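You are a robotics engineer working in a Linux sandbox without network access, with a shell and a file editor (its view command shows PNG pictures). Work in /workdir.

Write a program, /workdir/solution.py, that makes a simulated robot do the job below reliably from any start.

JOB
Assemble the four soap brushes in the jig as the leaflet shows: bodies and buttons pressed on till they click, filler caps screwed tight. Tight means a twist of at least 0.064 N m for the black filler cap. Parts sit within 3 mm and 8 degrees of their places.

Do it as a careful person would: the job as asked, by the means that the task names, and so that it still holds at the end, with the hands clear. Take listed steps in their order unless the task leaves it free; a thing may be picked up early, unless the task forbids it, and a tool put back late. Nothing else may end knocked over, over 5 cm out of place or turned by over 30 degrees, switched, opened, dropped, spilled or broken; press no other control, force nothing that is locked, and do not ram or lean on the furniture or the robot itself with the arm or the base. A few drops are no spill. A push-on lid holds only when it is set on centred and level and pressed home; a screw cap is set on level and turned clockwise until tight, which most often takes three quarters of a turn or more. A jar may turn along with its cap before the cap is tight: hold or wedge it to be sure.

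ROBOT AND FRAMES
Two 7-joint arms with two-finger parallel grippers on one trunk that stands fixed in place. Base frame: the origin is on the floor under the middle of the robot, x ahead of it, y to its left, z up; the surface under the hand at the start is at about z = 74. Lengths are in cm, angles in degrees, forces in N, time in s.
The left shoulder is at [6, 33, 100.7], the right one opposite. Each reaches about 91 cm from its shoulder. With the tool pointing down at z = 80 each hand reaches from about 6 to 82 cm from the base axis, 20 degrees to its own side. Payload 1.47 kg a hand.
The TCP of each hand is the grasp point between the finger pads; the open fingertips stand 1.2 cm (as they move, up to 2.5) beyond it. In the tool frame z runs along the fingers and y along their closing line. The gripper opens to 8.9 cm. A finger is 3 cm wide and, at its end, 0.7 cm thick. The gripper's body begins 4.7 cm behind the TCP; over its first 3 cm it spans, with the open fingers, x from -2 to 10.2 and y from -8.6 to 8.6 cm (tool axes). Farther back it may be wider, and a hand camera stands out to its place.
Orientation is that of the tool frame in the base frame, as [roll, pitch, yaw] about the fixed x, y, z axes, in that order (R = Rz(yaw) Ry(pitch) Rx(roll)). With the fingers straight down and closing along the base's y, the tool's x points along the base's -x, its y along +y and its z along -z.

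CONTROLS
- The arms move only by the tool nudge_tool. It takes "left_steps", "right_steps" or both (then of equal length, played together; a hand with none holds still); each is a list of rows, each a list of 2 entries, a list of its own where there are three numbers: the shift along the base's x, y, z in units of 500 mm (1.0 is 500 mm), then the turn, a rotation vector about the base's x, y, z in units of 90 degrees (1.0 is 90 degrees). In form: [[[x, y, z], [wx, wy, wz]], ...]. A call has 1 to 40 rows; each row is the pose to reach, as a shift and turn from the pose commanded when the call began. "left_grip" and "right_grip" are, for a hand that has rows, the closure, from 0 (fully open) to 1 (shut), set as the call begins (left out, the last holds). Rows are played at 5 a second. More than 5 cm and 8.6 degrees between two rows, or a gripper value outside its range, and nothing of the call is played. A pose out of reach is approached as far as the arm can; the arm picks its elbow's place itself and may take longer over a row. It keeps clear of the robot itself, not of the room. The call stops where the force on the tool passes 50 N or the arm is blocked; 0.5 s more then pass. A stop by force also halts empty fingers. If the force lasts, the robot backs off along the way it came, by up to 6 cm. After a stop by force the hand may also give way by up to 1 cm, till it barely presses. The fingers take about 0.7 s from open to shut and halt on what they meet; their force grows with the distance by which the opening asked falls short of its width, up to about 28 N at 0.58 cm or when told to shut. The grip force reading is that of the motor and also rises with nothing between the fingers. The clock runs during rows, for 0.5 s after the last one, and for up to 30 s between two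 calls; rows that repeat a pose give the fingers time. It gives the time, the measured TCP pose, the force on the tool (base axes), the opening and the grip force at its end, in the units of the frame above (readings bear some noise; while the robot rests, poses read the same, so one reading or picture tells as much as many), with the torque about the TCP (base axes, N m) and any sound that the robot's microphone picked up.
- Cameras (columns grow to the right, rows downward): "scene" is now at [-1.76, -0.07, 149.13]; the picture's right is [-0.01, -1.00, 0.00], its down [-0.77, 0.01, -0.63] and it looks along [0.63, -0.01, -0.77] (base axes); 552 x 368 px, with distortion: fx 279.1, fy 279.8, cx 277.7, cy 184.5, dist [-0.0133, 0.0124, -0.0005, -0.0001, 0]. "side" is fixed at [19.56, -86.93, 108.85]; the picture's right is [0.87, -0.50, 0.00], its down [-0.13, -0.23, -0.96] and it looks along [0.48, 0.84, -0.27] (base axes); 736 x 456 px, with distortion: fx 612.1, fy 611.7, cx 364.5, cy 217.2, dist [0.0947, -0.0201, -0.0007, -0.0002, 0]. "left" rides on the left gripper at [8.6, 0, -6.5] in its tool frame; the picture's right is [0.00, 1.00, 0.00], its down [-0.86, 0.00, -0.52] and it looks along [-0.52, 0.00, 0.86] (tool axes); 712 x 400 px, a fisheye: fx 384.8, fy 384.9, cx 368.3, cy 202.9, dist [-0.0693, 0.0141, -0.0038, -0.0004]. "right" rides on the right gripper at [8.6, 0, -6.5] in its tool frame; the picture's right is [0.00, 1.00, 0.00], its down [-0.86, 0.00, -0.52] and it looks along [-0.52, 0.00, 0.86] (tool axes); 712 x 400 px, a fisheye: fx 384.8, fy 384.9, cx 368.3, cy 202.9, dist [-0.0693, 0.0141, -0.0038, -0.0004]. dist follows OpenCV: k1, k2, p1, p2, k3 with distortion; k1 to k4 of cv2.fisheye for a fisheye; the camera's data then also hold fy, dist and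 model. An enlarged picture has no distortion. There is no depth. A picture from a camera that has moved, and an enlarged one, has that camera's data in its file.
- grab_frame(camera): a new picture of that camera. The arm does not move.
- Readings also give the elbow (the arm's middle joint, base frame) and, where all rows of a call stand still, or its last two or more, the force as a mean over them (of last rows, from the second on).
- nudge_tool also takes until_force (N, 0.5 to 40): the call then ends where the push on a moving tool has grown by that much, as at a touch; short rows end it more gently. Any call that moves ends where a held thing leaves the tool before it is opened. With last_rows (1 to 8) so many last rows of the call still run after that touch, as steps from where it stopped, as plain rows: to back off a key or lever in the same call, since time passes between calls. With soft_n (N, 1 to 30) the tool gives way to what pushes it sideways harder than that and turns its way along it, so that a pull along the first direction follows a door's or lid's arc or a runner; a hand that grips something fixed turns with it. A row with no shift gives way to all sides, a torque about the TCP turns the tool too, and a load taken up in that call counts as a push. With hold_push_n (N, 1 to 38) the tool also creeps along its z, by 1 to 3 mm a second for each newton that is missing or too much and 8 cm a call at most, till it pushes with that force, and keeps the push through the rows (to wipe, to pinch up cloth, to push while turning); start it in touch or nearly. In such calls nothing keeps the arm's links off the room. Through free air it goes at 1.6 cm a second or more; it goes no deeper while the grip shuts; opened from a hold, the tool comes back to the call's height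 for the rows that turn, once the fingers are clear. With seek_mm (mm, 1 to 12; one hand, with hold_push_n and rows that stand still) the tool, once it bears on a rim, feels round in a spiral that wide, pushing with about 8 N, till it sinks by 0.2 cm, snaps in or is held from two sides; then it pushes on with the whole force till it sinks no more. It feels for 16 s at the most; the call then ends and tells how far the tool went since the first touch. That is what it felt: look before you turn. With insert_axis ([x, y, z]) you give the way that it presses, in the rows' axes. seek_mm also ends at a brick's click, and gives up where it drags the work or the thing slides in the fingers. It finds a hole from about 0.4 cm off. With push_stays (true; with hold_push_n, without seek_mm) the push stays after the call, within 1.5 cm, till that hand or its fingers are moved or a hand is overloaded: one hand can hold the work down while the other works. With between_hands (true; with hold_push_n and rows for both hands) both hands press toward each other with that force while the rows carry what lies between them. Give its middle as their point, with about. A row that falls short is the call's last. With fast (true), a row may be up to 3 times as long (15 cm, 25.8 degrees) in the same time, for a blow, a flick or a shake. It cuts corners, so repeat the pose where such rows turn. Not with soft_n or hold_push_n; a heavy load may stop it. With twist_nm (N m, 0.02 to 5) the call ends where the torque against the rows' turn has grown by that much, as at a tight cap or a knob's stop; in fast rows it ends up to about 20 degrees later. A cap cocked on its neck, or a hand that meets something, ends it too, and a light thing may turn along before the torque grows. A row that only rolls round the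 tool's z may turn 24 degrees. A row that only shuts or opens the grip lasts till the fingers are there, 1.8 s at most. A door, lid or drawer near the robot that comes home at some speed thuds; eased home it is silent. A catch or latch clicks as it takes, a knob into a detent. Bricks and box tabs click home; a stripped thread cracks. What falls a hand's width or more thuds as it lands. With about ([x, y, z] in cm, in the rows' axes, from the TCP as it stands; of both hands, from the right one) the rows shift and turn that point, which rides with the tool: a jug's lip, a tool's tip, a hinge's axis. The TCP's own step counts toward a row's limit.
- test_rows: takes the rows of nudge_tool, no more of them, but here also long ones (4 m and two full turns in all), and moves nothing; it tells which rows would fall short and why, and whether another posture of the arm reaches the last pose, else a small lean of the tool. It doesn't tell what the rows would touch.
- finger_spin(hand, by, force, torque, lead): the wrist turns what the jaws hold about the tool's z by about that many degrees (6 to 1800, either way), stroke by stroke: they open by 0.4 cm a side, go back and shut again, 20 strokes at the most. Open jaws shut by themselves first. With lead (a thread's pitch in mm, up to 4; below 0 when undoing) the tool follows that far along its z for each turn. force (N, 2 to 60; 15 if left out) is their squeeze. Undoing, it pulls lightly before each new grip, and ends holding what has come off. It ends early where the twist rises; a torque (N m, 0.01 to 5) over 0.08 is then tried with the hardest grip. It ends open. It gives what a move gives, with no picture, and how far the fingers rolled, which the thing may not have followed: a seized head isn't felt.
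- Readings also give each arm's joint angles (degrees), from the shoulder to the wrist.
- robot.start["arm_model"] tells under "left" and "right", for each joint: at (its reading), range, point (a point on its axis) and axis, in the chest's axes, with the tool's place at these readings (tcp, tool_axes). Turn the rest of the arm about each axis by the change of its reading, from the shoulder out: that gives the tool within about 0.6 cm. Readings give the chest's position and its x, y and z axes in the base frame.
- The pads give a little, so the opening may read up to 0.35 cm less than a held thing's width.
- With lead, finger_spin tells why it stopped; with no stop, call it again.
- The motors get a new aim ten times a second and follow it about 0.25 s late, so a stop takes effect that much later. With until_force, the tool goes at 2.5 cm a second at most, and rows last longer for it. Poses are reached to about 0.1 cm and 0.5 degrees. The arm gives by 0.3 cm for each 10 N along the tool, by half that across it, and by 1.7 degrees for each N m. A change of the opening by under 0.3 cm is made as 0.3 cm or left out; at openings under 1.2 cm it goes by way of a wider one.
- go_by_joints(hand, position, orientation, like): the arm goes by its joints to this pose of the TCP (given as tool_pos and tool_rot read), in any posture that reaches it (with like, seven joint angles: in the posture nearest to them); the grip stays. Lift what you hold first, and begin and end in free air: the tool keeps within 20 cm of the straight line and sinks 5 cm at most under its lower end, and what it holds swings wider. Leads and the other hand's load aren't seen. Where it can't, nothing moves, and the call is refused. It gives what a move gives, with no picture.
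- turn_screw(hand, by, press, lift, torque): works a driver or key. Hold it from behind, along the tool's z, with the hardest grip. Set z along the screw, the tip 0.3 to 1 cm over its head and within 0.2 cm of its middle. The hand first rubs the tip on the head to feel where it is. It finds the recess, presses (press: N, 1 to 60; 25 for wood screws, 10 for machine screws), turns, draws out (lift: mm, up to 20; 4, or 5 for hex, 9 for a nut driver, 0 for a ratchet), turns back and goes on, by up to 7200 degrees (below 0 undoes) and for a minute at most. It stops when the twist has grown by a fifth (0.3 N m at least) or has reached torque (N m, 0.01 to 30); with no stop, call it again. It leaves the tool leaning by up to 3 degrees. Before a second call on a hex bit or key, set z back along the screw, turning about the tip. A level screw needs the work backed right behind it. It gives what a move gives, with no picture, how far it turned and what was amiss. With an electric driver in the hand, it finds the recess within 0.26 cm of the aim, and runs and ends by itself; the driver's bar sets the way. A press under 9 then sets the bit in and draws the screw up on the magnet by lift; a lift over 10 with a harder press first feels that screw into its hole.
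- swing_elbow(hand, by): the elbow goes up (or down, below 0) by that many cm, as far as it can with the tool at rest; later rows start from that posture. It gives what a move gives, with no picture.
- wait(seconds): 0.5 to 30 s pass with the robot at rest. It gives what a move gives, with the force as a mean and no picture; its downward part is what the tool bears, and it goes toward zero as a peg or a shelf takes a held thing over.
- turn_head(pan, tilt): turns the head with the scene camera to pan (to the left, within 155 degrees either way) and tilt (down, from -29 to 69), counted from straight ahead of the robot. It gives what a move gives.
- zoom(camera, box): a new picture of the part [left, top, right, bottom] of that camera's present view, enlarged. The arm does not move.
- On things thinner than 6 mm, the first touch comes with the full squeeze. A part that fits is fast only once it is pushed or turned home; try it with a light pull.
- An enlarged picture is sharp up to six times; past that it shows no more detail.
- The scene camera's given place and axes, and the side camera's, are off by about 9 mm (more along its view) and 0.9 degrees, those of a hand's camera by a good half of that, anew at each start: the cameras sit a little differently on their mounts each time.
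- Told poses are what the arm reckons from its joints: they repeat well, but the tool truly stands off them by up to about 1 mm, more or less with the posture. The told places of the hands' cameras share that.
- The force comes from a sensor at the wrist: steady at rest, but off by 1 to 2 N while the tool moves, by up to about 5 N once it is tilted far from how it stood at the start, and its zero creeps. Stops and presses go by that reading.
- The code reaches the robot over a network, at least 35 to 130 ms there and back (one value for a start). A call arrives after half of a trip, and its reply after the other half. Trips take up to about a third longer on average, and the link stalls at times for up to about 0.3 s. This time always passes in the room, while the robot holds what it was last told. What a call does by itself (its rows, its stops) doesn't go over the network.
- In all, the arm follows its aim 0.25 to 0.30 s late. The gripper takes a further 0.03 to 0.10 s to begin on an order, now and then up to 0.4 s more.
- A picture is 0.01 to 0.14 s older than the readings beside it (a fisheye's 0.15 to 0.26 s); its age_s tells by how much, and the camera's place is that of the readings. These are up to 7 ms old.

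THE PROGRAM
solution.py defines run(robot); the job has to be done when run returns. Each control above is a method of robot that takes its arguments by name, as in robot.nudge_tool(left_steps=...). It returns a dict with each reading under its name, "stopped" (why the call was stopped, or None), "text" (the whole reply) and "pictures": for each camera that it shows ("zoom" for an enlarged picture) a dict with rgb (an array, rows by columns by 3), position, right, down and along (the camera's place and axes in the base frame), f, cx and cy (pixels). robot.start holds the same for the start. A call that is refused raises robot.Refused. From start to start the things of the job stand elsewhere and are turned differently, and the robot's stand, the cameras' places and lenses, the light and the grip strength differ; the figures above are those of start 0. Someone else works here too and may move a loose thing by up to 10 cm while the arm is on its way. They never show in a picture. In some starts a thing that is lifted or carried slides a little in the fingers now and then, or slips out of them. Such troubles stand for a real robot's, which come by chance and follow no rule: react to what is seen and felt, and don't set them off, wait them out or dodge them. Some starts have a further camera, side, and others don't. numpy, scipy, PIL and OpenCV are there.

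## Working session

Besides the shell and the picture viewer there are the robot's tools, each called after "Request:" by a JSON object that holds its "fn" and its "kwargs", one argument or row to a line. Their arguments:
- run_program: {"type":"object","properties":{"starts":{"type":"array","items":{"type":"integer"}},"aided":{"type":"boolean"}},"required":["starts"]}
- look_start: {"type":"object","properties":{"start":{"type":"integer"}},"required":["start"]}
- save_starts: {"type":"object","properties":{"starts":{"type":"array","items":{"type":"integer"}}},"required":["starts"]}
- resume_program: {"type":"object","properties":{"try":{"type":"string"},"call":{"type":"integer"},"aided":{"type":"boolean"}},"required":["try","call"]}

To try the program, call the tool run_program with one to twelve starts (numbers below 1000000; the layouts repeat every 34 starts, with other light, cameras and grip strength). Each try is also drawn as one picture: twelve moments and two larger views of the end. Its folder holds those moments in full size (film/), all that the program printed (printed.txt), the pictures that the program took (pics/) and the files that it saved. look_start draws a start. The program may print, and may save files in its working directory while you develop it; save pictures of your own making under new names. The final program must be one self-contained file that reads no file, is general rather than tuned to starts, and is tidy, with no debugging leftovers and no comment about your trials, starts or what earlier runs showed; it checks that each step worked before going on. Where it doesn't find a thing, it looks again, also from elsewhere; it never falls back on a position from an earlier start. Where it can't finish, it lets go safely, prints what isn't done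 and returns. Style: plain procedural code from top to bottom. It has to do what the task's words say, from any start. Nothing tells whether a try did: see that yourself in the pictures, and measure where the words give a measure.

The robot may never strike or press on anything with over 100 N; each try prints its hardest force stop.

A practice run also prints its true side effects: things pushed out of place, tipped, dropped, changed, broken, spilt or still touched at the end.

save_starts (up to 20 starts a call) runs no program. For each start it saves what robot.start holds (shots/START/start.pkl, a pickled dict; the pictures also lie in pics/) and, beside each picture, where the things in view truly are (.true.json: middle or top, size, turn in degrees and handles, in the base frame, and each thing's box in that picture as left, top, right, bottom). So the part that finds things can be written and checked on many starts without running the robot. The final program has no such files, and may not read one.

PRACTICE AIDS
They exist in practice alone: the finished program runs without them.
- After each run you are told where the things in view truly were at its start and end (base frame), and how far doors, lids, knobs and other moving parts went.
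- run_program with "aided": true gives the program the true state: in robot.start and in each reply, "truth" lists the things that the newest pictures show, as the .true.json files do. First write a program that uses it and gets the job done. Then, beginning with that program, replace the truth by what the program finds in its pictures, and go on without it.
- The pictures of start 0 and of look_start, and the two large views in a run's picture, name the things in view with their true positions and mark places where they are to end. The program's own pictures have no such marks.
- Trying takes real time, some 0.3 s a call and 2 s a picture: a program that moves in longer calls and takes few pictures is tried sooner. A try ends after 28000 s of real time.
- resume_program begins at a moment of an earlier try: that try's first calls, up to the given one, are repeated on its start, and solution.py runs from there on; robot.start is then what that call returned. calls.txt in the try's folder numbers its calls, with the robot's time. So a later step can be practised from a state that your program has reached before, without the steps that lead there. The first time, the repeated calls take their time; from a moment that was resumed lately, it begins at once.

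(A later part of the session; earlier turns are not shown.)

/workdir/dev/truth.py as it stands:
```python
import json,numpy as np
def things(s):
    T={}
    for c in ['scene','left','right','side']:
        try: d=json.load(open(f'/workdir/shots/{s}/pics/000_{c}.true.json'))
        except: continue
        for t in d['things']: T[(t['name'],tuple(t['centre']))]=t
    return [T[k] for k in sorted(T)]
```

```bash
cd /workdir; cat src/40_survey.py src/50_plan.py; cat src/dev_log.py; cat dev/lib.py dev/plan1.py
```

```text
# ---------------------------------------------------------------- getting to know the bench

def find_jig():
    """The jig's rough pose as the head sees it. The head turns if the labels are not in view."""
    for pan, tilt in ((None, None), (0, 48), (25, 48), (-25, 48)):
        if pan is not None:
            command("turn_head", pan=pan, tilt=tilt)
        take("scene")
        view = take("scene", box_corners((40, 85), (-30, 40), (TABLE_Z,)))
        clearness, jig = search_jig(view)
        if clearness > 0.07:
            balance_white("scene", [view], jig)
            return jig
    return None


def calibrate_hand(hand, jig):
    """Looks at the labels from several sides to learn how the hand's camera sits and where the jig is."""
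    side = 1 if hand == "right" else -1
    target = carried(jig, [LABEL_X, -3 * side, 0])
    views, labels = [], []
    for yaw, tilt, distance, above in ((0, 35, 27, 15), (-40, 22, 22, 5), (0, 38, 19, -8),
                                       (0, 0, 17, 20), (55, 5, 20, 18), (95, 0, 25, 6)):
        pose = eye_pose(target, heading(jig[:3, 0]) + side * yaw, tilt, distance, above)
        pose = shifted(pose, unit(SHOULDER[hand] - pose[:3, 3]) * max(0, stretch(hand, pose) - 62))
        travel(hand, pose, settle=3)
        views.append(take(hand))
        if len(views) == 1:
            jig = settle_jig(views[0], jig)
            target = carried(jig, [LABEL_X, -3 * side, 0])
        labels.append(find_labels(views[-1], jig, 1.2))
    if sum(len(found) >= 2 for found in labels) < 4:
        return False
    balance_white(hand, views, jig)
    state["mount_error"][hand], state["jig"][hand], misfit = fit_mount(views, labels, jig, False)
    state["labels"] += labels
    state["log"] = (misfit, [len(found) for found in labels])
    return misfit < 1.0


def settle_jig(view, jig):
    """The jig's pose as a nearer picture has it, if that shows the labels clearly."""
    clearness, nearer = search_jig(view)
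    return nearer if clearness > 0.07 else jig


def calibrate_head(rough):
    """Makes the head's camera agree with the hands about where the labels are."""
    view = take("scene", carried(rough, box_corners((-10, 10), (-16, 16), (0,))))
    labels = find_labels(view, rough, 1.5)
    state["mount_error"]["scene"] = fit_mount([view], [labels], state["bench"], True)[0]
    return len(labels) >= 2


def covered(view, frame, corner, cell, shape, blocks):
    """Where the blocks hide a level grid from a camera."""
    mask, eye = np.zeros(shape, np.uint8), carried(inverse(frame), view["pose"][:3, 3])
    for block in blocks:
        rays = carried(inverse(frame), block) - eye
        flat = eye[:2] - rays[:, :2] * eye[2] / rays[:, 2:]
        cv2.fillConvexPoly(mask, cv2.convexHull(np.int32(np.rint((flat - corner) / cell))[:, ::-1].copy()), 1)
    return mask


def peaks(score, least, apart):
    """Cells where a score tops its surroundings, the best first."""
    score, found = score.copy(), []
    while score.max() > least and len(found) < 8:
        row, column = np.unravel_index(score.argmax(), score.shape)
        found.append((float(score.max()), row, column))
        cv2.circle(score, (int(column), int(row)), apart, 0, -1)
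    return found


def spot_parts(view, xs, ys):
    """Loose parts that a picture shows in an area of the bench, with rough poses."""
    cell, bench = 0.1, state["bench"]
    frame = bench @ pose_of([0, 0, -0.5])
    grid = floor_grid(frame, xs, ys, 0, cell)
    image = from_above(view, grid)

    def hidden(blocks, margin):
        mask = covered(view, frame, np.array([xs[0], ys[0]]), cell, grid.shape[:2], blocks)
        return cv2.dilate(mask, np.ones((margin, margin), np.uint8)) > 0

    def sighting(kind, colour, score, row, column, yaw=0.0):
        ray = grid[int(row), int(column)] - view["pose"][:3, 3]
        point = grid[int(row), int(column)]
        for _ in range(2):
            ground = height_at(state["ground"], point)
            point = view["pose"][:3, 3] + ray * (ground + SEEN_HEIGHT[kind] - view["pose"][2, 3]) / ray[2]
        pose = pose_of([*point[:2], ground], bench[:3, :3] @ turn("z", yaw))
        return {"kind": kind, "colour": colour, "score": score, "placed": False,
                "pose": pose @ pose_of([-MIDDLE[kind][0], 0, 0])}

    done = [block for part in state["parts"] if part["placed"] for block in blocks_of(part)]
    tags = [carried(bench, box_corners((-4.3, -3.1), (y - 1.5, y + 1.5), (0,))) for y in STATION_Y]
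    free = ~hidden(done + tags + [carried(bench, block) for block in BINS], 9) & (image.sum(-1) > 0)
    found, coloured = [], np.zeros(free.shape, np.uint8)
    for colour in BRUSH_COLOURS:
        mask = cv2.morphologyEx(np.uint8(colour_mask(image, colour) * free > 0.5), cv2.MORPH_OPEN, np.ones((5, 5)))
        for contour in cv2.findContours(mask, cv2.RETR_EXTERNAL, cv2.CHAIN_APPROX_SIMPLE)[0]:
            (column, row), sides, angle = cv2.minAreaRect(contour)
            area, length = cv2.contourArea(contour) * cell ** 2, max(sides) * cell
            if area > 2.5:
                kind = "body" if length > 9 else "pad"
                yaw = 90 - angle if sides[0] > sides[1] else -angle
                found.append(sighting(kind, colour, min(area / 10, 1), row, column, yaw))
                cv2.drawContours(coloured, [contour], 0, 1, -1)
    orange = colour_mask(image, "orange") * free
    found += [sighting("button", None, *peak) for peak in peaks(cv2.blur(orange, (17, 17)), 0.4, 19)]

    jig = hidden([carried(bench, block) for block in [PLATE] + FENCES + CRADLES], 7)
    mat = hidden([carried(bench, MAT)], 1) & free & ~jig
    plain = np.where(jig[..., None] | ~free[..., None], np.median(image[mat], axis=0) if mat.any() else 0, image)
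    backdrop = cv2.medianBlur(np.uint8(np.clip(plain, 0, 255)), 71).astype(np.float32)
    free &= ~jig & ~hidden([block for part in found for block in blocks_of(part)], 7) & (coloured == 0)
    dark = ramp(image[..., 0] / (backdrop[..., 0] + 1), 0.8, 0.62) * free
    dark *= ramp(image[..., 0] / (image[..., 2] + 6), 1.45, 1.2)
    dark *= 1 - 0.4 * hidden([carried(bench, block) for block in HOLDERS], 1)
    found += [sighting("cap", None, *peak) for peak in peaks(cv2.blur(dark, (19, 19)), 0.5, 19)]
    bright = image.min(-1) / (cv2.dilate(backdrop.min(-1), np.ones((41, 41))) + 1)
    bright = ramp(bright, 1.05, 1.45) * free
    found += [sighting("plunger", None, *peak) for peak in peaks(cv2.blur(bright, (9, 9)), 0.2, 22)]
    return found


SEEN_HEIGHT = {"pad": 2.0, "body": 1.5, "plunger": 2.0, "button": 0.8, "cap": 0.75}


def survey():
    """Lists the loose parts anew from the head's pictures."""
    if state["busy"]:
        park(state["busy"])
    found = []
    for ys in ((-56, 4), (-4, 46)):
        xs = (-32, 26)
        view = take("scene", carried(state["bench"], box_corners(xs, ys, (FLOOR_Z, 1))))
        found += spot_parts(view, xs, ys)
    parts = [part for part in state["parts"] if part["placed"]]
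    for part in sorted(found, key=lambda part: -part["score"]):
        same = [other for other in parts if (other["kind"], other["colour"]) == (part["kind"], part["colour"])]
        if len(same) < (1 if part["colour"] else 4) and all(
                np.linalg.norm(middle_of(part) - middle_of(other)) > 1.5 for other in same):
            parts.append(part)
    state["parts"] = parts
    state["found"] = found


def prepare(robot):
    """Parks the hands, finds the jig and calibrates the cameras. Returns whether all that worked."""
    cameras = HANDS + ("scene",)
    state.clear()
    state.update(robot=robot, reply=robot.start, clicked=False, dropped=False, busy=None, parts=[], labels=[], jig={},
                 mount_error={camera: np.eye(4) for camera in cameras},
                 white={camera: np.ones(3, np.float32) for camera in cameras})
    state["aim"] = {hand: tool_pose(hand) for hand in HANDS}
    state["trust"] = {hand: 2 for hand in HANDS}
    state["lens"] = {camera: view_of(camera, robot.start["pictures"][camera]) for camera in cameras}
    for hand in HANDS:
        park(hand)
    rough = find_jig()
    if rough is None:
        return False
    state["bench"] = rough
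    for hand in HANDS:
        if not any(calibrate_hand(hand, state["bench"]) for _ in range(2)):
            return False
        state["bench"] = state["jig"][hand]
        log("cal", hand, state["log"], state["mount_error"][hand][:3, 3], rotation_vector(state["mount_error"][hand][:3, :3]), state["jig"][hand][:3, 3], heading(state["jig"][hand][:3, 0]))
    park(state["busy"])
    state["ground"] = height_map([carried(state["bench"], block) for block in (MAT, PLATE)])
    return calibrate_head(rough)


# ---------------------------------------------------------------- choosing how to hold a part
# A hold is a pose of the tool in a part's frame. A grip names the point that is held, the hand's
# spin about the part, the width there, and how much worse than the best grip it is.

GRIPS = {
    "pad": [((0, 0, 1.85), 0, 3.0, 0.0), ((0, 0, 1.85), 90, 4.6, 0.5)],
    "body": [((x, 0, 1.2), spin, width, cost) for x, width, cost in ((0, 3.4, 0.0), (4.8, 2.7, 1.5), (10.6, 3.0, 2.5))
             for spin in (0, 180)],
    "plunger": [((0, 0, 1.8), 0, 1.2, 0.0), ((0, 0, 1.2), 0, 1.2, 0.7)],
    "button": [((0, 0, 0.65), 0, 2.2, 0.0), ((0, 0, 0.4), 0, 2.2, 2.0), ((0, 0, 0.9), 0, 2.2, 2.0)],
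    "cap": [((0, 0, 0.7), 0, 2.17, 0.0), ((0, 0, 0.4), 0, 2.17, 2.0), ((0, 0, 1.0), 0, 2.17, 2.0)],
}
SPINS = {kind: np.array([pose_of(rotation=turn("z", spin)) for spin in range(0, 360, step)])
         for kind, step in zip(KINDS, (180, 360, 15, 15, 15))}
SEATS = {"pad": (0, 0, 0), "body": (0, 0, 2.2), "plunger": (0, 0, 2.6), "button": (0, 0, 4.15), "cap": (NECK_X, 0, 4.2)}
FINGER_GAP = 0.9
STROKE = 90


def seat_of(hand, kind, station):
    """Where a part belongs, in one hand's reckoning."""
    return state["jig"][hand] @ pose_of(np.add(SEATS[kind], [0, STATION_Y[station], 0]))


def holds_of(kind):
    """All holds on a kind of part, with the points and widths that they grip and how insecure they are."""
    tilts = range(-20, 56, 5) if kind == "body" else [*range(-180, -60, 10), *range(-60, 60, 5), *range(60, 180, 10)]
    holds = []
    for point, spin, width, cost in GRIPS[kind]:
        for rotation in (tool_rotation(spin, tilt) for tilt in tilts):
            for across in (0, -0.6, 0.6, -0.9, 0.9, -1.2, 1.2):
                for depth in (0.15, 0.3, 0.42, 0.6):
                    insecurity = cost + 0.35 * abs(across) + 2.5 * ramp(min(depth, 1.5 - abs(across)), 0.65, 0.1) ** 2
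                    hold = pose_of(point - rotation @ [across, 0, fingertip(width) - depth], rotation)
                    holds.append((hold, point, width, insecurity))
    return [np.array(column, float) for column in zip(*holds)]


def pose_costs(hand, poses, widths, maps, own_map, gap=FINGER_GAP):
    """How awkward and cramped poses are; one row for each hold. The hand must also clear the part itself."""
    costs = strain(hand, poses)
    for width in set(widths):
        for index in np.array_split(np.argwhere(np.isfinite(costs) & (widths == width)[:, None]), 8):
            index = tuple(index.T)
            fingers = carried(poses[index], finger_points(width, width + gap))
            room = [np.min(fingers[..., 2] - height_at(heights, fingers), axis=-1) for heights in maps]
            blocked = (room[0] < 0.14) | (clearance(poses[index], hand_points(width + gap), own_map) < 0.3)
            costs[index] += np.where(blocked, np.inf, 1.5 * (room[1] < 0.1) + 0.5 * (room[2] < 0.1))
    return costs


def pick_options(hand, part, holds, widths):
    """For each hold, the best pose to take a part with, its cost and the opening to come with.

    Poses like failed ones cost more. A pad that is hard to get at may be taken askew: the fingers turn it.
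    """
    maps, own_map, poses, costs, gaps = obstacles(part), obstacles()[1], [], [], []
    for skew in (0, 14, -14, 28, -28) if part["kind"] == "pad" else (0,):
        gap = FINGER_GAP + abs(skew) * 0.075
        poses.append(part["pose"] @ pose_of(rotation=turn("z", skew)) @ SPINS[part["kind"]] @ holds[:, None])
        costs.append(pose_costs(hand, poses[-1], widths, maps, own_map, gap) + (skew != 0) + abs(skew) / 10)
        gaps += [gap] * len(SPINS[part["kind"]])
    poses, costs = np.concatenate(poses, axis=1), np.concatenate(costs, axis=1)
    for failed_hand, failed in part["failed"]:
        costs += 3 * (failed_hand == hand) * ramp(np.sum(poses[..., :3, :3] * failed[:3, :3], axis=(-1, -2)), 2.5, 3)
    best = costs.argmin(1)
    return poses[np.arange(len(holds)), best], costs.min(1), widths + np.array(gaps)[best]


def seat_options(hand, part, seat, holds, widths):
    """For each hold, the best spin of a part on its seat and its cost. A cap needs room for a stroke."""
    kind, maps = part["kind"], obstacles(part)
    poses = shifted(seat, UP * (0.6 if kind == "plunger" else 0)) @ SPINS[kind] @ holds[:, None]
    costs = pose_costs(hand, poses, widths, maps, maps[1])
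    if kind == "cap":
        costs = np.mean([np.roll(costs, step, 1) for step in range(STROKE // 15 + 1)], axis=0)
    return SPINS[kind][costs.argmin(1)], costs.min(1)


def lean_cost(kind, lean):
    """The cost of letting a part go at a lean: it should fall upright, else on its side, else on its head."""
    safe = {"pad": 22, "body": 6, "plunger": 11}.get(kind, 31)
    return np.min([np.where(np.abs(lean - rest) <= limit, cost + np.abs(lean - rest) / 8, np.inf)
                   for rest, limit, cost in ((0, safe, 0), (90, 17, 10), (180, 6, 30))], axis=0)


def resting_options(kind, holds, widths):
    """For each hold, the tool's best tilt for setting the part down, how far it then drops, and the cost."""
    tilts, drops, costs = np.arange(-30, 56, 5), [], []
    for tilt in tilts:
        poses = pose_of(rotation=tool_rotation(0, tilt)) @ inverse(holds)
        lowest = carried(poses, np.vstack(BLOCKS[kind]))[..., 2].min(1)
        tips = -fingertip(widths) * np.cos(np.radians(tilt)) - 1.5 * abs(np.sin(np.radians(tilt)))
        drops.append(np.maximum(lowest + 0.15 - tips, 0))
        costs.append(np.where(drops[-1] > 0.45, np.inf, 8 * drops[-1] + (tilt / (25 if tilt < 0 else 40)) ** 2)
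                     + lean_cost(kind, angle_between(poses[:, :3, 2], UP)))
    best = np.argmin(costs, axis=0)
    return tilts[best], np.array(drops)[best, np.arange(len(holds))], np.min(costs, axis=0)


def resting_place(hand, part, hold, width, seat_costs):
    """A free place on the table that suits this hand and the one that takes the part on. Gives pose and cost."""
    kind, bench = part["kind"], state["bench"]
    (tilt,), (drop,), (cost,) = resting_options(kind, hold[None], np.array([width]))
    corners = np.vstack(BLOCKS[kind] + [MIDDLE[kind]])
    spots = floor_grid(bench, (-25, -11), (-24, 25), FLOOR_Z + drop, 4).reshape(-1, 1, 3)
    poses = np.array([pose_of(rotation=tool_rotation(yaw, tilt)) for yaw in range(0, 360, 15)]) @ inverse(hold)
    placed = carried(poses, corners)
    poses = np.tile(poses, (len(spots), 1, 1, 1))
    poses[..., :3, 3] += spots - np.column_stack([placed[:, -1, :2], placed[..., 2].min(1)])
    maps = obstacles(part)
    costs = cost + pose_costs(hand, poses @ hold, np.full(len(spots), width), maps, maps[2])
    crowded = cv2.dilate(maps[2], np.ones((31, 31)))
    costs += np.where(height_at(crowded, carried(poses, corners)).max(-1) > spots[..., 2] + 0.1, np.inf, 0)
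    if angle_between(poses[0, 0, :3, 2], UP) > 45:
        costs += (wrap(heading(poses[..., :3, 2]) - heading(spots - SHOULDER[hand])) / 90) ** 2
    elif kind == "body":
        costs += (wrap(heading(poses[..., :3, 0]) - heading(bench[:3, 0])) / 80) ** 2
    upright = np.array([pose_of(spot + 3 * UP, tool_rotation(0)) for spot in spots[:, 0]])
    costs += np.min([seat_costs[other] + strain(other, upright) for other in HANDS], axis=0)[:, None]
    return poses[np.unravel_index(costs.argmin(), costs.shape)] @ hold, costs.min()


def plan_for(parts, station):
    """The best way to go on with one of these parts: straight to its seat, or first to a resting place."""
    kind, plans, relays, seat_costs = parts[0]["kind"], [], [], {}
    holds, points, widths, insecurity = holds_of(kind)
    resting = resting_options(kind, holds, widths)[2]
    for hand in HANDS:
        seating = seat_options(hand, parts[0], seat_of(hand, kind, station), holds, widths)[1]
        seat_costs[hand] = np.min(seating + insecurity)
        for part in parts:
            poses, costs, openings = pick_options(hand, part, holds, widths)
            costs += insecurity + 0.4 * (hand != state["busy"])
            for found, onward in ((plans, seating), (relays, resting)):
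                best = np.argmin(costs + onward)
                if np.isfinite(costs[best] + onward[best]):
                    found.append({"cost": costs[best] + (seating[best] if found is plans else 2 + 3 * part["relays"]),
                                  "direct": found is plans, "hand": hand, "part": part, "pick": poses[best],
                                  "hold": holds[best], "point": points[best], "width": widths[best],
                                  "opening": openings[best], "seat costs": seat_costs})
    if all(plan["cost"] > 7 for plan in plans):
        for plan in relays:
            plan["cost"] += resting_place(plan["hand"], plan["part"], plan["hold"], plan["width"], seat_costs)[1]
        plans += [plan for plan in relays if np.isfinite(plan["cost"])]
    return min(plans, key=lambda plan: plan["cost"], default=None)


import pickle, time, traceback
np.set_printoptions(precision=2, suppress=True, linewidth=200)
def log(*a):
    with open('log.txt', 'a') as f:
        f.write('%6.1f ' % state['reply'].get('clock', 0) + ' '.join(('%.2f' % x) if isinstance(x, (float, np.floating)) else str(x) for x in a) + '\n')
def packed(view):
    v = dict(view); w = state['white'][v['camera']]
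    v['image'] = cv2.imencode('.png', np.uint8(np.clip(np.rint(v['image'] / w), 0, 255)))[1]; v['white'] = w
    return v
def dump(name, **kw):
    state['n'] = state.get('n', 0) + 1
    kw['views'] = [packed(v) for v in kw.get('views', [])]
    kw['state'] = {k: state[k] for k in ('bench', 'jig', 'parts', 'mount_error', 'white', 'aim') if k in state}
    pickle.dump(kw, open('d%03d_%s.pkl' % (state['n'], name), 'wb'))
import sys,glob,os,pickle,time; sys.path.insert(0,'/workdir/dev')
from mont import mont
from truth import things
for _f in sorted(glob.glob('/workdir/src/[0-9]*.py')): exec(compile(open(_f).read(),_f,'exec'))
np.set_printoptions(precision=2, suppress=True, linewidth=200)
def log(*a): pass
def load(f):
    d=pickle.load(open(f,'rb'))
    for v in d['views']: v['image']=cv2.imdecode(v['image'],1).astype(np.float32)*v['white']
    for p in d['state'].get('parts',[]): p.setdefault('measured',False); p['colour']=ROUND.get(p['kind'],p['colour'])
    if 'part' in d: d['part']['colour']=ROUND.get(d['part']['kind'],d['part']['colour'])
    state.update(d['state']); state.setdefault('busy',None)
    state['ground']=height_map([carried(state['bench'],b) for b in (MAT,PLATE)])
    state['lowest ground']=cv2.erode(state['ground'],np.ones((9,9)))
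    return d
def bgr(v,g=1.2): return np.uint8(np.clip(v['image'][...,::-1]*g,0,255)).copy()
def overlay(v,shape,pose,im=None,col=(0,0,255),crop=None,size=400):
    im=bgr(v) if im is None else im
    pts,px,n,w=visible_edges(v,shape,pose)
    if crop:
        c=project(v,crop[0]); s=size/2/(crop[1]*magnification(v,crop[0]))
        M=np.float32([[s,0,size/2-s*c[0]],[0,s,size/2-s*c[1]]]); im=cv2.warpAffine(im,M,(size,size),flags=cv2.INTER_CUBIC); px=px*s+M[:,2]
    for q in px: cv2.circle(im,(int(round(q[0]*16)),int(round(q[1]*16))),16,col,-1,cv2.LINE_AA,4)
    return im
def desc(pose):
    return '%s tilt %.1f dir %.0f yaw %.1f'%(pose[:3,3],angle_between(pose[:3,2],UP),heading(pose[:3,2]),heading(pose[:3,0]))
from lib import *
def layout(s):
    T=things(s); parts=[]
    st=pickle.load(open(f'/workdir/shots/{s}/start.pkl','rb'))
    return T
KN={'pad':'pad','body':'body','plunger':'plunger','button':'button','cap':'cap'}
J=pickle.load(open('/workdir/dev/jigs.pkl','rb'))
for s in map(int,sys.argv[1:]):
    jig=J[s]; state.update(bench=jig,jig={h:jig for h in HANDS},parts=[],busy=None)
    ground=height_map([carried(jig,MAT)])
    for t in things(s):
        k=t['name'].split()[-1]
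        if k not in KN: continue
        c=np.array(t['centre']); R=turn('z',t['yaw']+90)
        if t['tilt']:
            m=carried(inverse(jig),c); d=np.array([[-1,0,0],[1,0,0],[0,-1,0],[0,1,0]])[np.argmin([m[0]+6.2,17.2-m[0],m[1]+42,42-m[1]])]
            R=turn(np.cross(UP,d),t['tilt'])@R
        mid={'pad':[0,0,1.3],'body':[5.35,0,1.4]}.get(k,MIDDLE[k])
        state['parts'].append({'kind':k,'colour':ROUND.get(k,t['name'].split()[0]),'pose':pose_of(c-R@mid,R),'placed':False,'measured':True,'failed':[],'relays':0})
    if s==0: state['parts'].append({'kind':'cap','colour':'black','pose':pose_of([58.36,-46.16,75.4],turn('x',180)),'placed':False,'measured':True,'failed':[],'relays':0})
    print('start',s,'jig',jig[:2,3])
    for k in KINDS:
        for station in range(4):
            c=ROUND.get(k,BRUSH_COLOURS[station]); ps=[p for p in state['parts'] if p['kind']==k and p['colour']==c and not p['placed']]
            part=None; txt=''
            for step in range(4):
                if not ps: break
                t=time.time(); plan=plan_for(ps,station)
                if plan is None: txt+=' NONE %s'%[(middle_of(p),angle_between(p['pose'][:3,2],UP).round()) for p in ps]; part=ps[0]; break
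                part=plan['part']; h=plan['hand']; state['busy']=h; hold=plan['hold']; plan['rest']=None if plan['direct'] else resting_place(h,part,hold,plan['width'],plan['seat costs'])[0]
                txt+=' %s[%.1f] at(%.0f,%.0f) lean%.0f tool%.0f w%.1f/%.1f'%(h[0],plan['cost'],*middle_of(part)[:2],angle_between(part['pose'][:3,2],UP),angle_between(plan['pick'][:3,2],-UP),plan['width'],plan['opening'])
                if plan['rest'] is None: txt+=' psi%.0f'%angle_between(hold[:3,2],-UP); break
                P=plan['rest']@inverse(hold); le=angle_between(P[:3,2],UP); r=min((0,90,180),key=lambda a:abs(a-le))
                txt+=' -> rest lean%.0f tool%.0f;'%(le,angle_between(plan['rest'][:3,2],-UP))
                if abs(le-r)>0.5: P=pose_of(P[:3,3],turn(unit(np.cross(UP,P[:3,2])),r-le)@P[:3,:3])
                P[2,3]+=jig[2,3]+FLOOR_Z-carried(P,np.vstack(BLOCKS[k]))[:,2].min(); part['pose']=P; part['relays']+=0
            if 'rest' in txt or 'NONE' in txt or (part and plan['cost']>6): print('  ',k,station,txt,'%.1fs'%(time.time()-t))
            if part is None: part={'kind':k,'colour':c,'measured':True}; state['parts'].append(part)
            part['placed']=True; part['pose']=seat_of('left',k,station)
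```

```bash
cd /workdir; wc -l dev/e*.py; cat dev/e5.py dev/e6.py dev/e7.py | head -220; cat dev/d1.py; cat dev/log.sh; cat dev/truth.py dev/fit2.py
```

```text
   29 dev/e1.py
   36 dev/e2.py
   34 dev/e3.py
   29 dev/e4.py
   28 dev/e5.py
   14 dev/e6.py
   20 dev/e7.py
  190 total
def run(robot):
    init(robot); V=ori(0); up=np.array([0,0,1.]); h='right'
    Y=-10.47; X=61.2
    p=tcp([X,Y,80.3+1.7],V,1.2); go(h,p+up*0.3,V)
    down(h,1.5,2); truth(h,'yellow','plunger')
    for s in(-1,-1,1,1):
        rows=[[[0,0,0],[0,0,s*6*(k+1)/90]] for k in range(5)]
        call(h,'nudge_tool',right_steps=rows,hold_push_n=2,soft_n=1)
    truth(h,'yellow','plunger')
    go(h,grip=opening(2.4),hold=1); go(h,pose(h)[0]+up*3,V); go(h,p+up*3,V,grip=0.97); zoom('pl_in',h,[61,Y,81],2); T=truth(h,'yellow','plunger')
    go(h,[X,Y,T[0]['foot_top_z'][1]+2.46+0.3],V)
    for f in(3,6,10,15,22,30,38):
        down(h,2,f,0.1)
    truth(h,'yellow','plunger')
    go(h,pose(h)[0]+up*3,V); go(h,p+up*5,V); zoom('pl_in2',h,[61,Y,81],2); T=truth(h,'yellow','plunger')
    X,Y,_=T[0]['centre']
    pick(h,'button',[63.7,-30.6,74.9+0.45],V,2.2)
    p=tcp([X,Y,80.3+0.45],V,2.2); go(h,p+up*4,V); go(h,p+up*1.3,V)
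    down(h,2); truth(h,'yellow','button','plunger')
    go(h,grip=opening(3.0),hold=1); go(h,pose(h)[0]+up*2.5,V); go(h,grip=0.97,hold=1); go(h,p+up*1.5,V)
    for f in(3,10,16,22,30,38):
        r=down(h,2,f,0.1)
        if 'heard' in r['text']: break
    truth(h,'yellow','button','plunger')
    go(h,pose(h)[0]+up*3,V); go(h,p+up*5,V); zoom('bt_in',h,[61,Y,81],2); truth(h,'yellow','button','plunger')
    go(h,[50,-35,92],V)
    h='left'; go(h,[55,15,100],ori(-170)); go(h,[66,5,98],ori(-170,-28)); wait(h); grab('leaf',h)
    for n,P in dict(s4=[94,-13,92],s5=[89,17,80.5],s6=[89,7,80.5],s7=[89,-3,80.5]).items(): zoom(n,h,P,5)
def run(robot):
    init(robot); t0=time.time(); print('t0',t0)
    for h,s in(('left',1),('right',-1)):
        go(h,[36,s*46,102],ori(0,10))
    wait('right')
    grab('scene','scene')
    for n,b in dict(sz0=[130,110,314,233],sz1=[250,110,434,233],sz2=[250,160,434,283]).items():
        keep(n,robot.zoom(camera='scene',box=b)['pictures']['zoom'])
    for h,P in(('right',[[68,-28],[48,-25],[68,-5],[48,0]]),('left',[[66,28],[48,22],[70,8]])):
        for k,xy in enumerate(P):
            R=ori(0,25); p=np.array(xy+[75.])-R@CAMR@rot('x',8)[:,2]*32-R@CAMP
            go(h,p,R); wait(h); grab(f'sv_{h}{k}',h)
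        go(h,[36,46 if h=='left' else -46,102],ori(0,10))
    print('t1',time.time(),time.time()-t0)
def rel(h,d,n=1,hold=0,**kw):
    d=np.array(d,float)
    rows=[[list(d*(k+1)/n/50),[0,0,0]] for k in range(n)]; rows+=[rows[-1]]*hold
    r=S['robot'].nudge_tool(**{h+'_steps':rows},**kw); S['r']=r; return r
def run(robot):
    init(robot); V=ori(0); up=np.array([0,0,1.]); h='right'
    Y=-10.47; X=61.2
    p=tcp([X,Y,80.3+1.7],V,1.2); go(h,p+up*3,V); aim=p+up*3
    for d,n in[((0,0,-1),2),((0,0,-.5),2),((0,0,-.5),2),((0,0,-.5),3),((0,0,2.5),2),((0,0,-1),2),((.05,0,-.5),2),((0,.05,-.5),2),((-.1,0,-.5),3),((0,0,2.5),2),((.05,0,0),1),((.05,0,0),1),((.05,0,0),1),((0,-.05,0),1),((0,-.05,0),1),((0,-.05,0),1),((-.1,.1,-1),2),((0,0,-.5),5),((0,0,-.5),5)]:
        rel(h,d,n); aim=aim+d; q,Q=pose(h); a=q-aim
        S['r']=robot.wait(seconds=0.5)
        print(d,np.round(a,2),np.round(pose(h)[0]-aim,2),S['r'][h+'_tool_rot'])
    for dx,dy in[(0,0),(0,.1),(0,-.1),(.1,0),(-.1,0),(0,.2),(0,-.2)]:
        go(h,p+[dx,dy,1.0],V); go(h,p+[dx,dy,0.3],V)
        T=[t for t in robot.grab_frame(camera=h)['truth'] if t['centre'][2]>77]
        print('try',dx,dy,[(t['name'][-7:],t['centre'],t['tilt']) for t in T])
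        down(h,1.7,2.5,0.1); wait(h)
        zoom(f'm_{dx}_{dy}',h,[X,Y,80.6],1.6)
        truth(h,'yellow','plunger')
        go(h,pose(h)[0]+up*1.5,V)


def run(robot):
    ok = prepare(robot); log('prepared', ok)
    _sp = spot_parts; V = []
    def sp(view, xs, ys):
        V.append(view); return _sp(view, xs, ys)
    globals()['spot_parts'] = sp
    survey(); dump('survey', views=V, found=state['found'])
    print([(k, sum(p['kind'] == k for p in state['parts'])) for k in BLOCKS])
    for part in sorted(state['parts'], key=lambda p: middle_of(p)[1]):
        P = middle_of(part); hand = nearer_hand(P); views = []
        r, d = {'pad': (4.5, 18), 'body': (10.5, 26)}.get(part['kind'], (3.2, 17))
        for k in range(2):
            v = look(hand, P, r, d, views)
            if v is not None: views.append(v)
            log(part['kind'], part['colour'], hand, P, part['score'], state['reply']['stopped'], reading(hand, 'joint angles'))
        dump(part['kind'], views=views, part=part)
    for hand in HANDS:
        for k in (0, 3) if hand == 'right' else (1,):
            P = carried(state['bench'], [0, STATION_Y[k], 0.5]); views = []
            for _ in range(2): views.append(look(hand, P, 4.5, 17, views))
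            dump('pocket', views=views, station=k)
    if 'side' in robot.start['pictures']:
        for k, (yaw, tilt, w) in enumerate([(-30, 0, 3), (60, 0, 3), (-30, 52, 3)]):
            P = carried(state['bench'], [-16, 5, 9])
            goal = pose_of(P, tool_rotation(yaw if tilt == 0 else 20, tilt))
            log(robot.test_rows(right_steps=rows_for([goal, shifted(goal, [60, 0, 0])], state['aim']['right']))['text'])
            travel('right', goal, width=w, settle=2)
            p = robot.grab_frame(camera='side')['pictures']['side']; p['tool'] = tool_pose('right')
            pickle.dump(p, open(f'side{k}.pkl', 'wb'))
#!/bin/bash
d=${1:-$(ls -d /workdir/runs/* | tail -1)}; echo $d
grep -v "   err" $d/log.txt | sed -e 's/ j=\[[^]]*\]//; s/stop=None \[\]//; s/stop=stopped.*\["/["/; s/; the commanded pose now.*got//' | cut -c1-330
import json,numpy as np
def things(s):
    T={}
    for c in ['scene','left','right','side']:
        try: d=json.load(open(f'/workdir/shots/{s}/pics/000_{c}.true.json'))
        except: continue
        for t in d['things']: T[(t['name'],tuple(t['centre']))]=t
    return [T[k] for k in sorted(T)]
from lib import *
ims=[]; R={'pad':3.4,'body':9.5,'plunger':2,'cap':2.4,'button':2}
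out=sys.argv[1]; S=int(os.environ.get('S',450))
for f in sys.argv[2:]:
    f=glob.glob('/workdir/runs/'+f+'*')[0]
    D=load(f); part=D['part']; k=part['kind']
    pose,q=fit_loose(D['views'],part,D.get('slack',1.7))
    print(f[14:],desc(pose),'q %.2f'%q)
    for v in D['views']:
        ims.append(overlay(v,EDGES[k],pose,im=bgr(v,2 if k=='cap' else 1.2),crop=(carried(pose,MIDDLE[k]),R[k]*float(os.environ.get('Z',1))),size=S,col=(0,0,255) if k!='button' else (255,0,0)))
mont(ims,f'/workdir/v/{out}.png',int(os.environ.get('C',4)),S)
```

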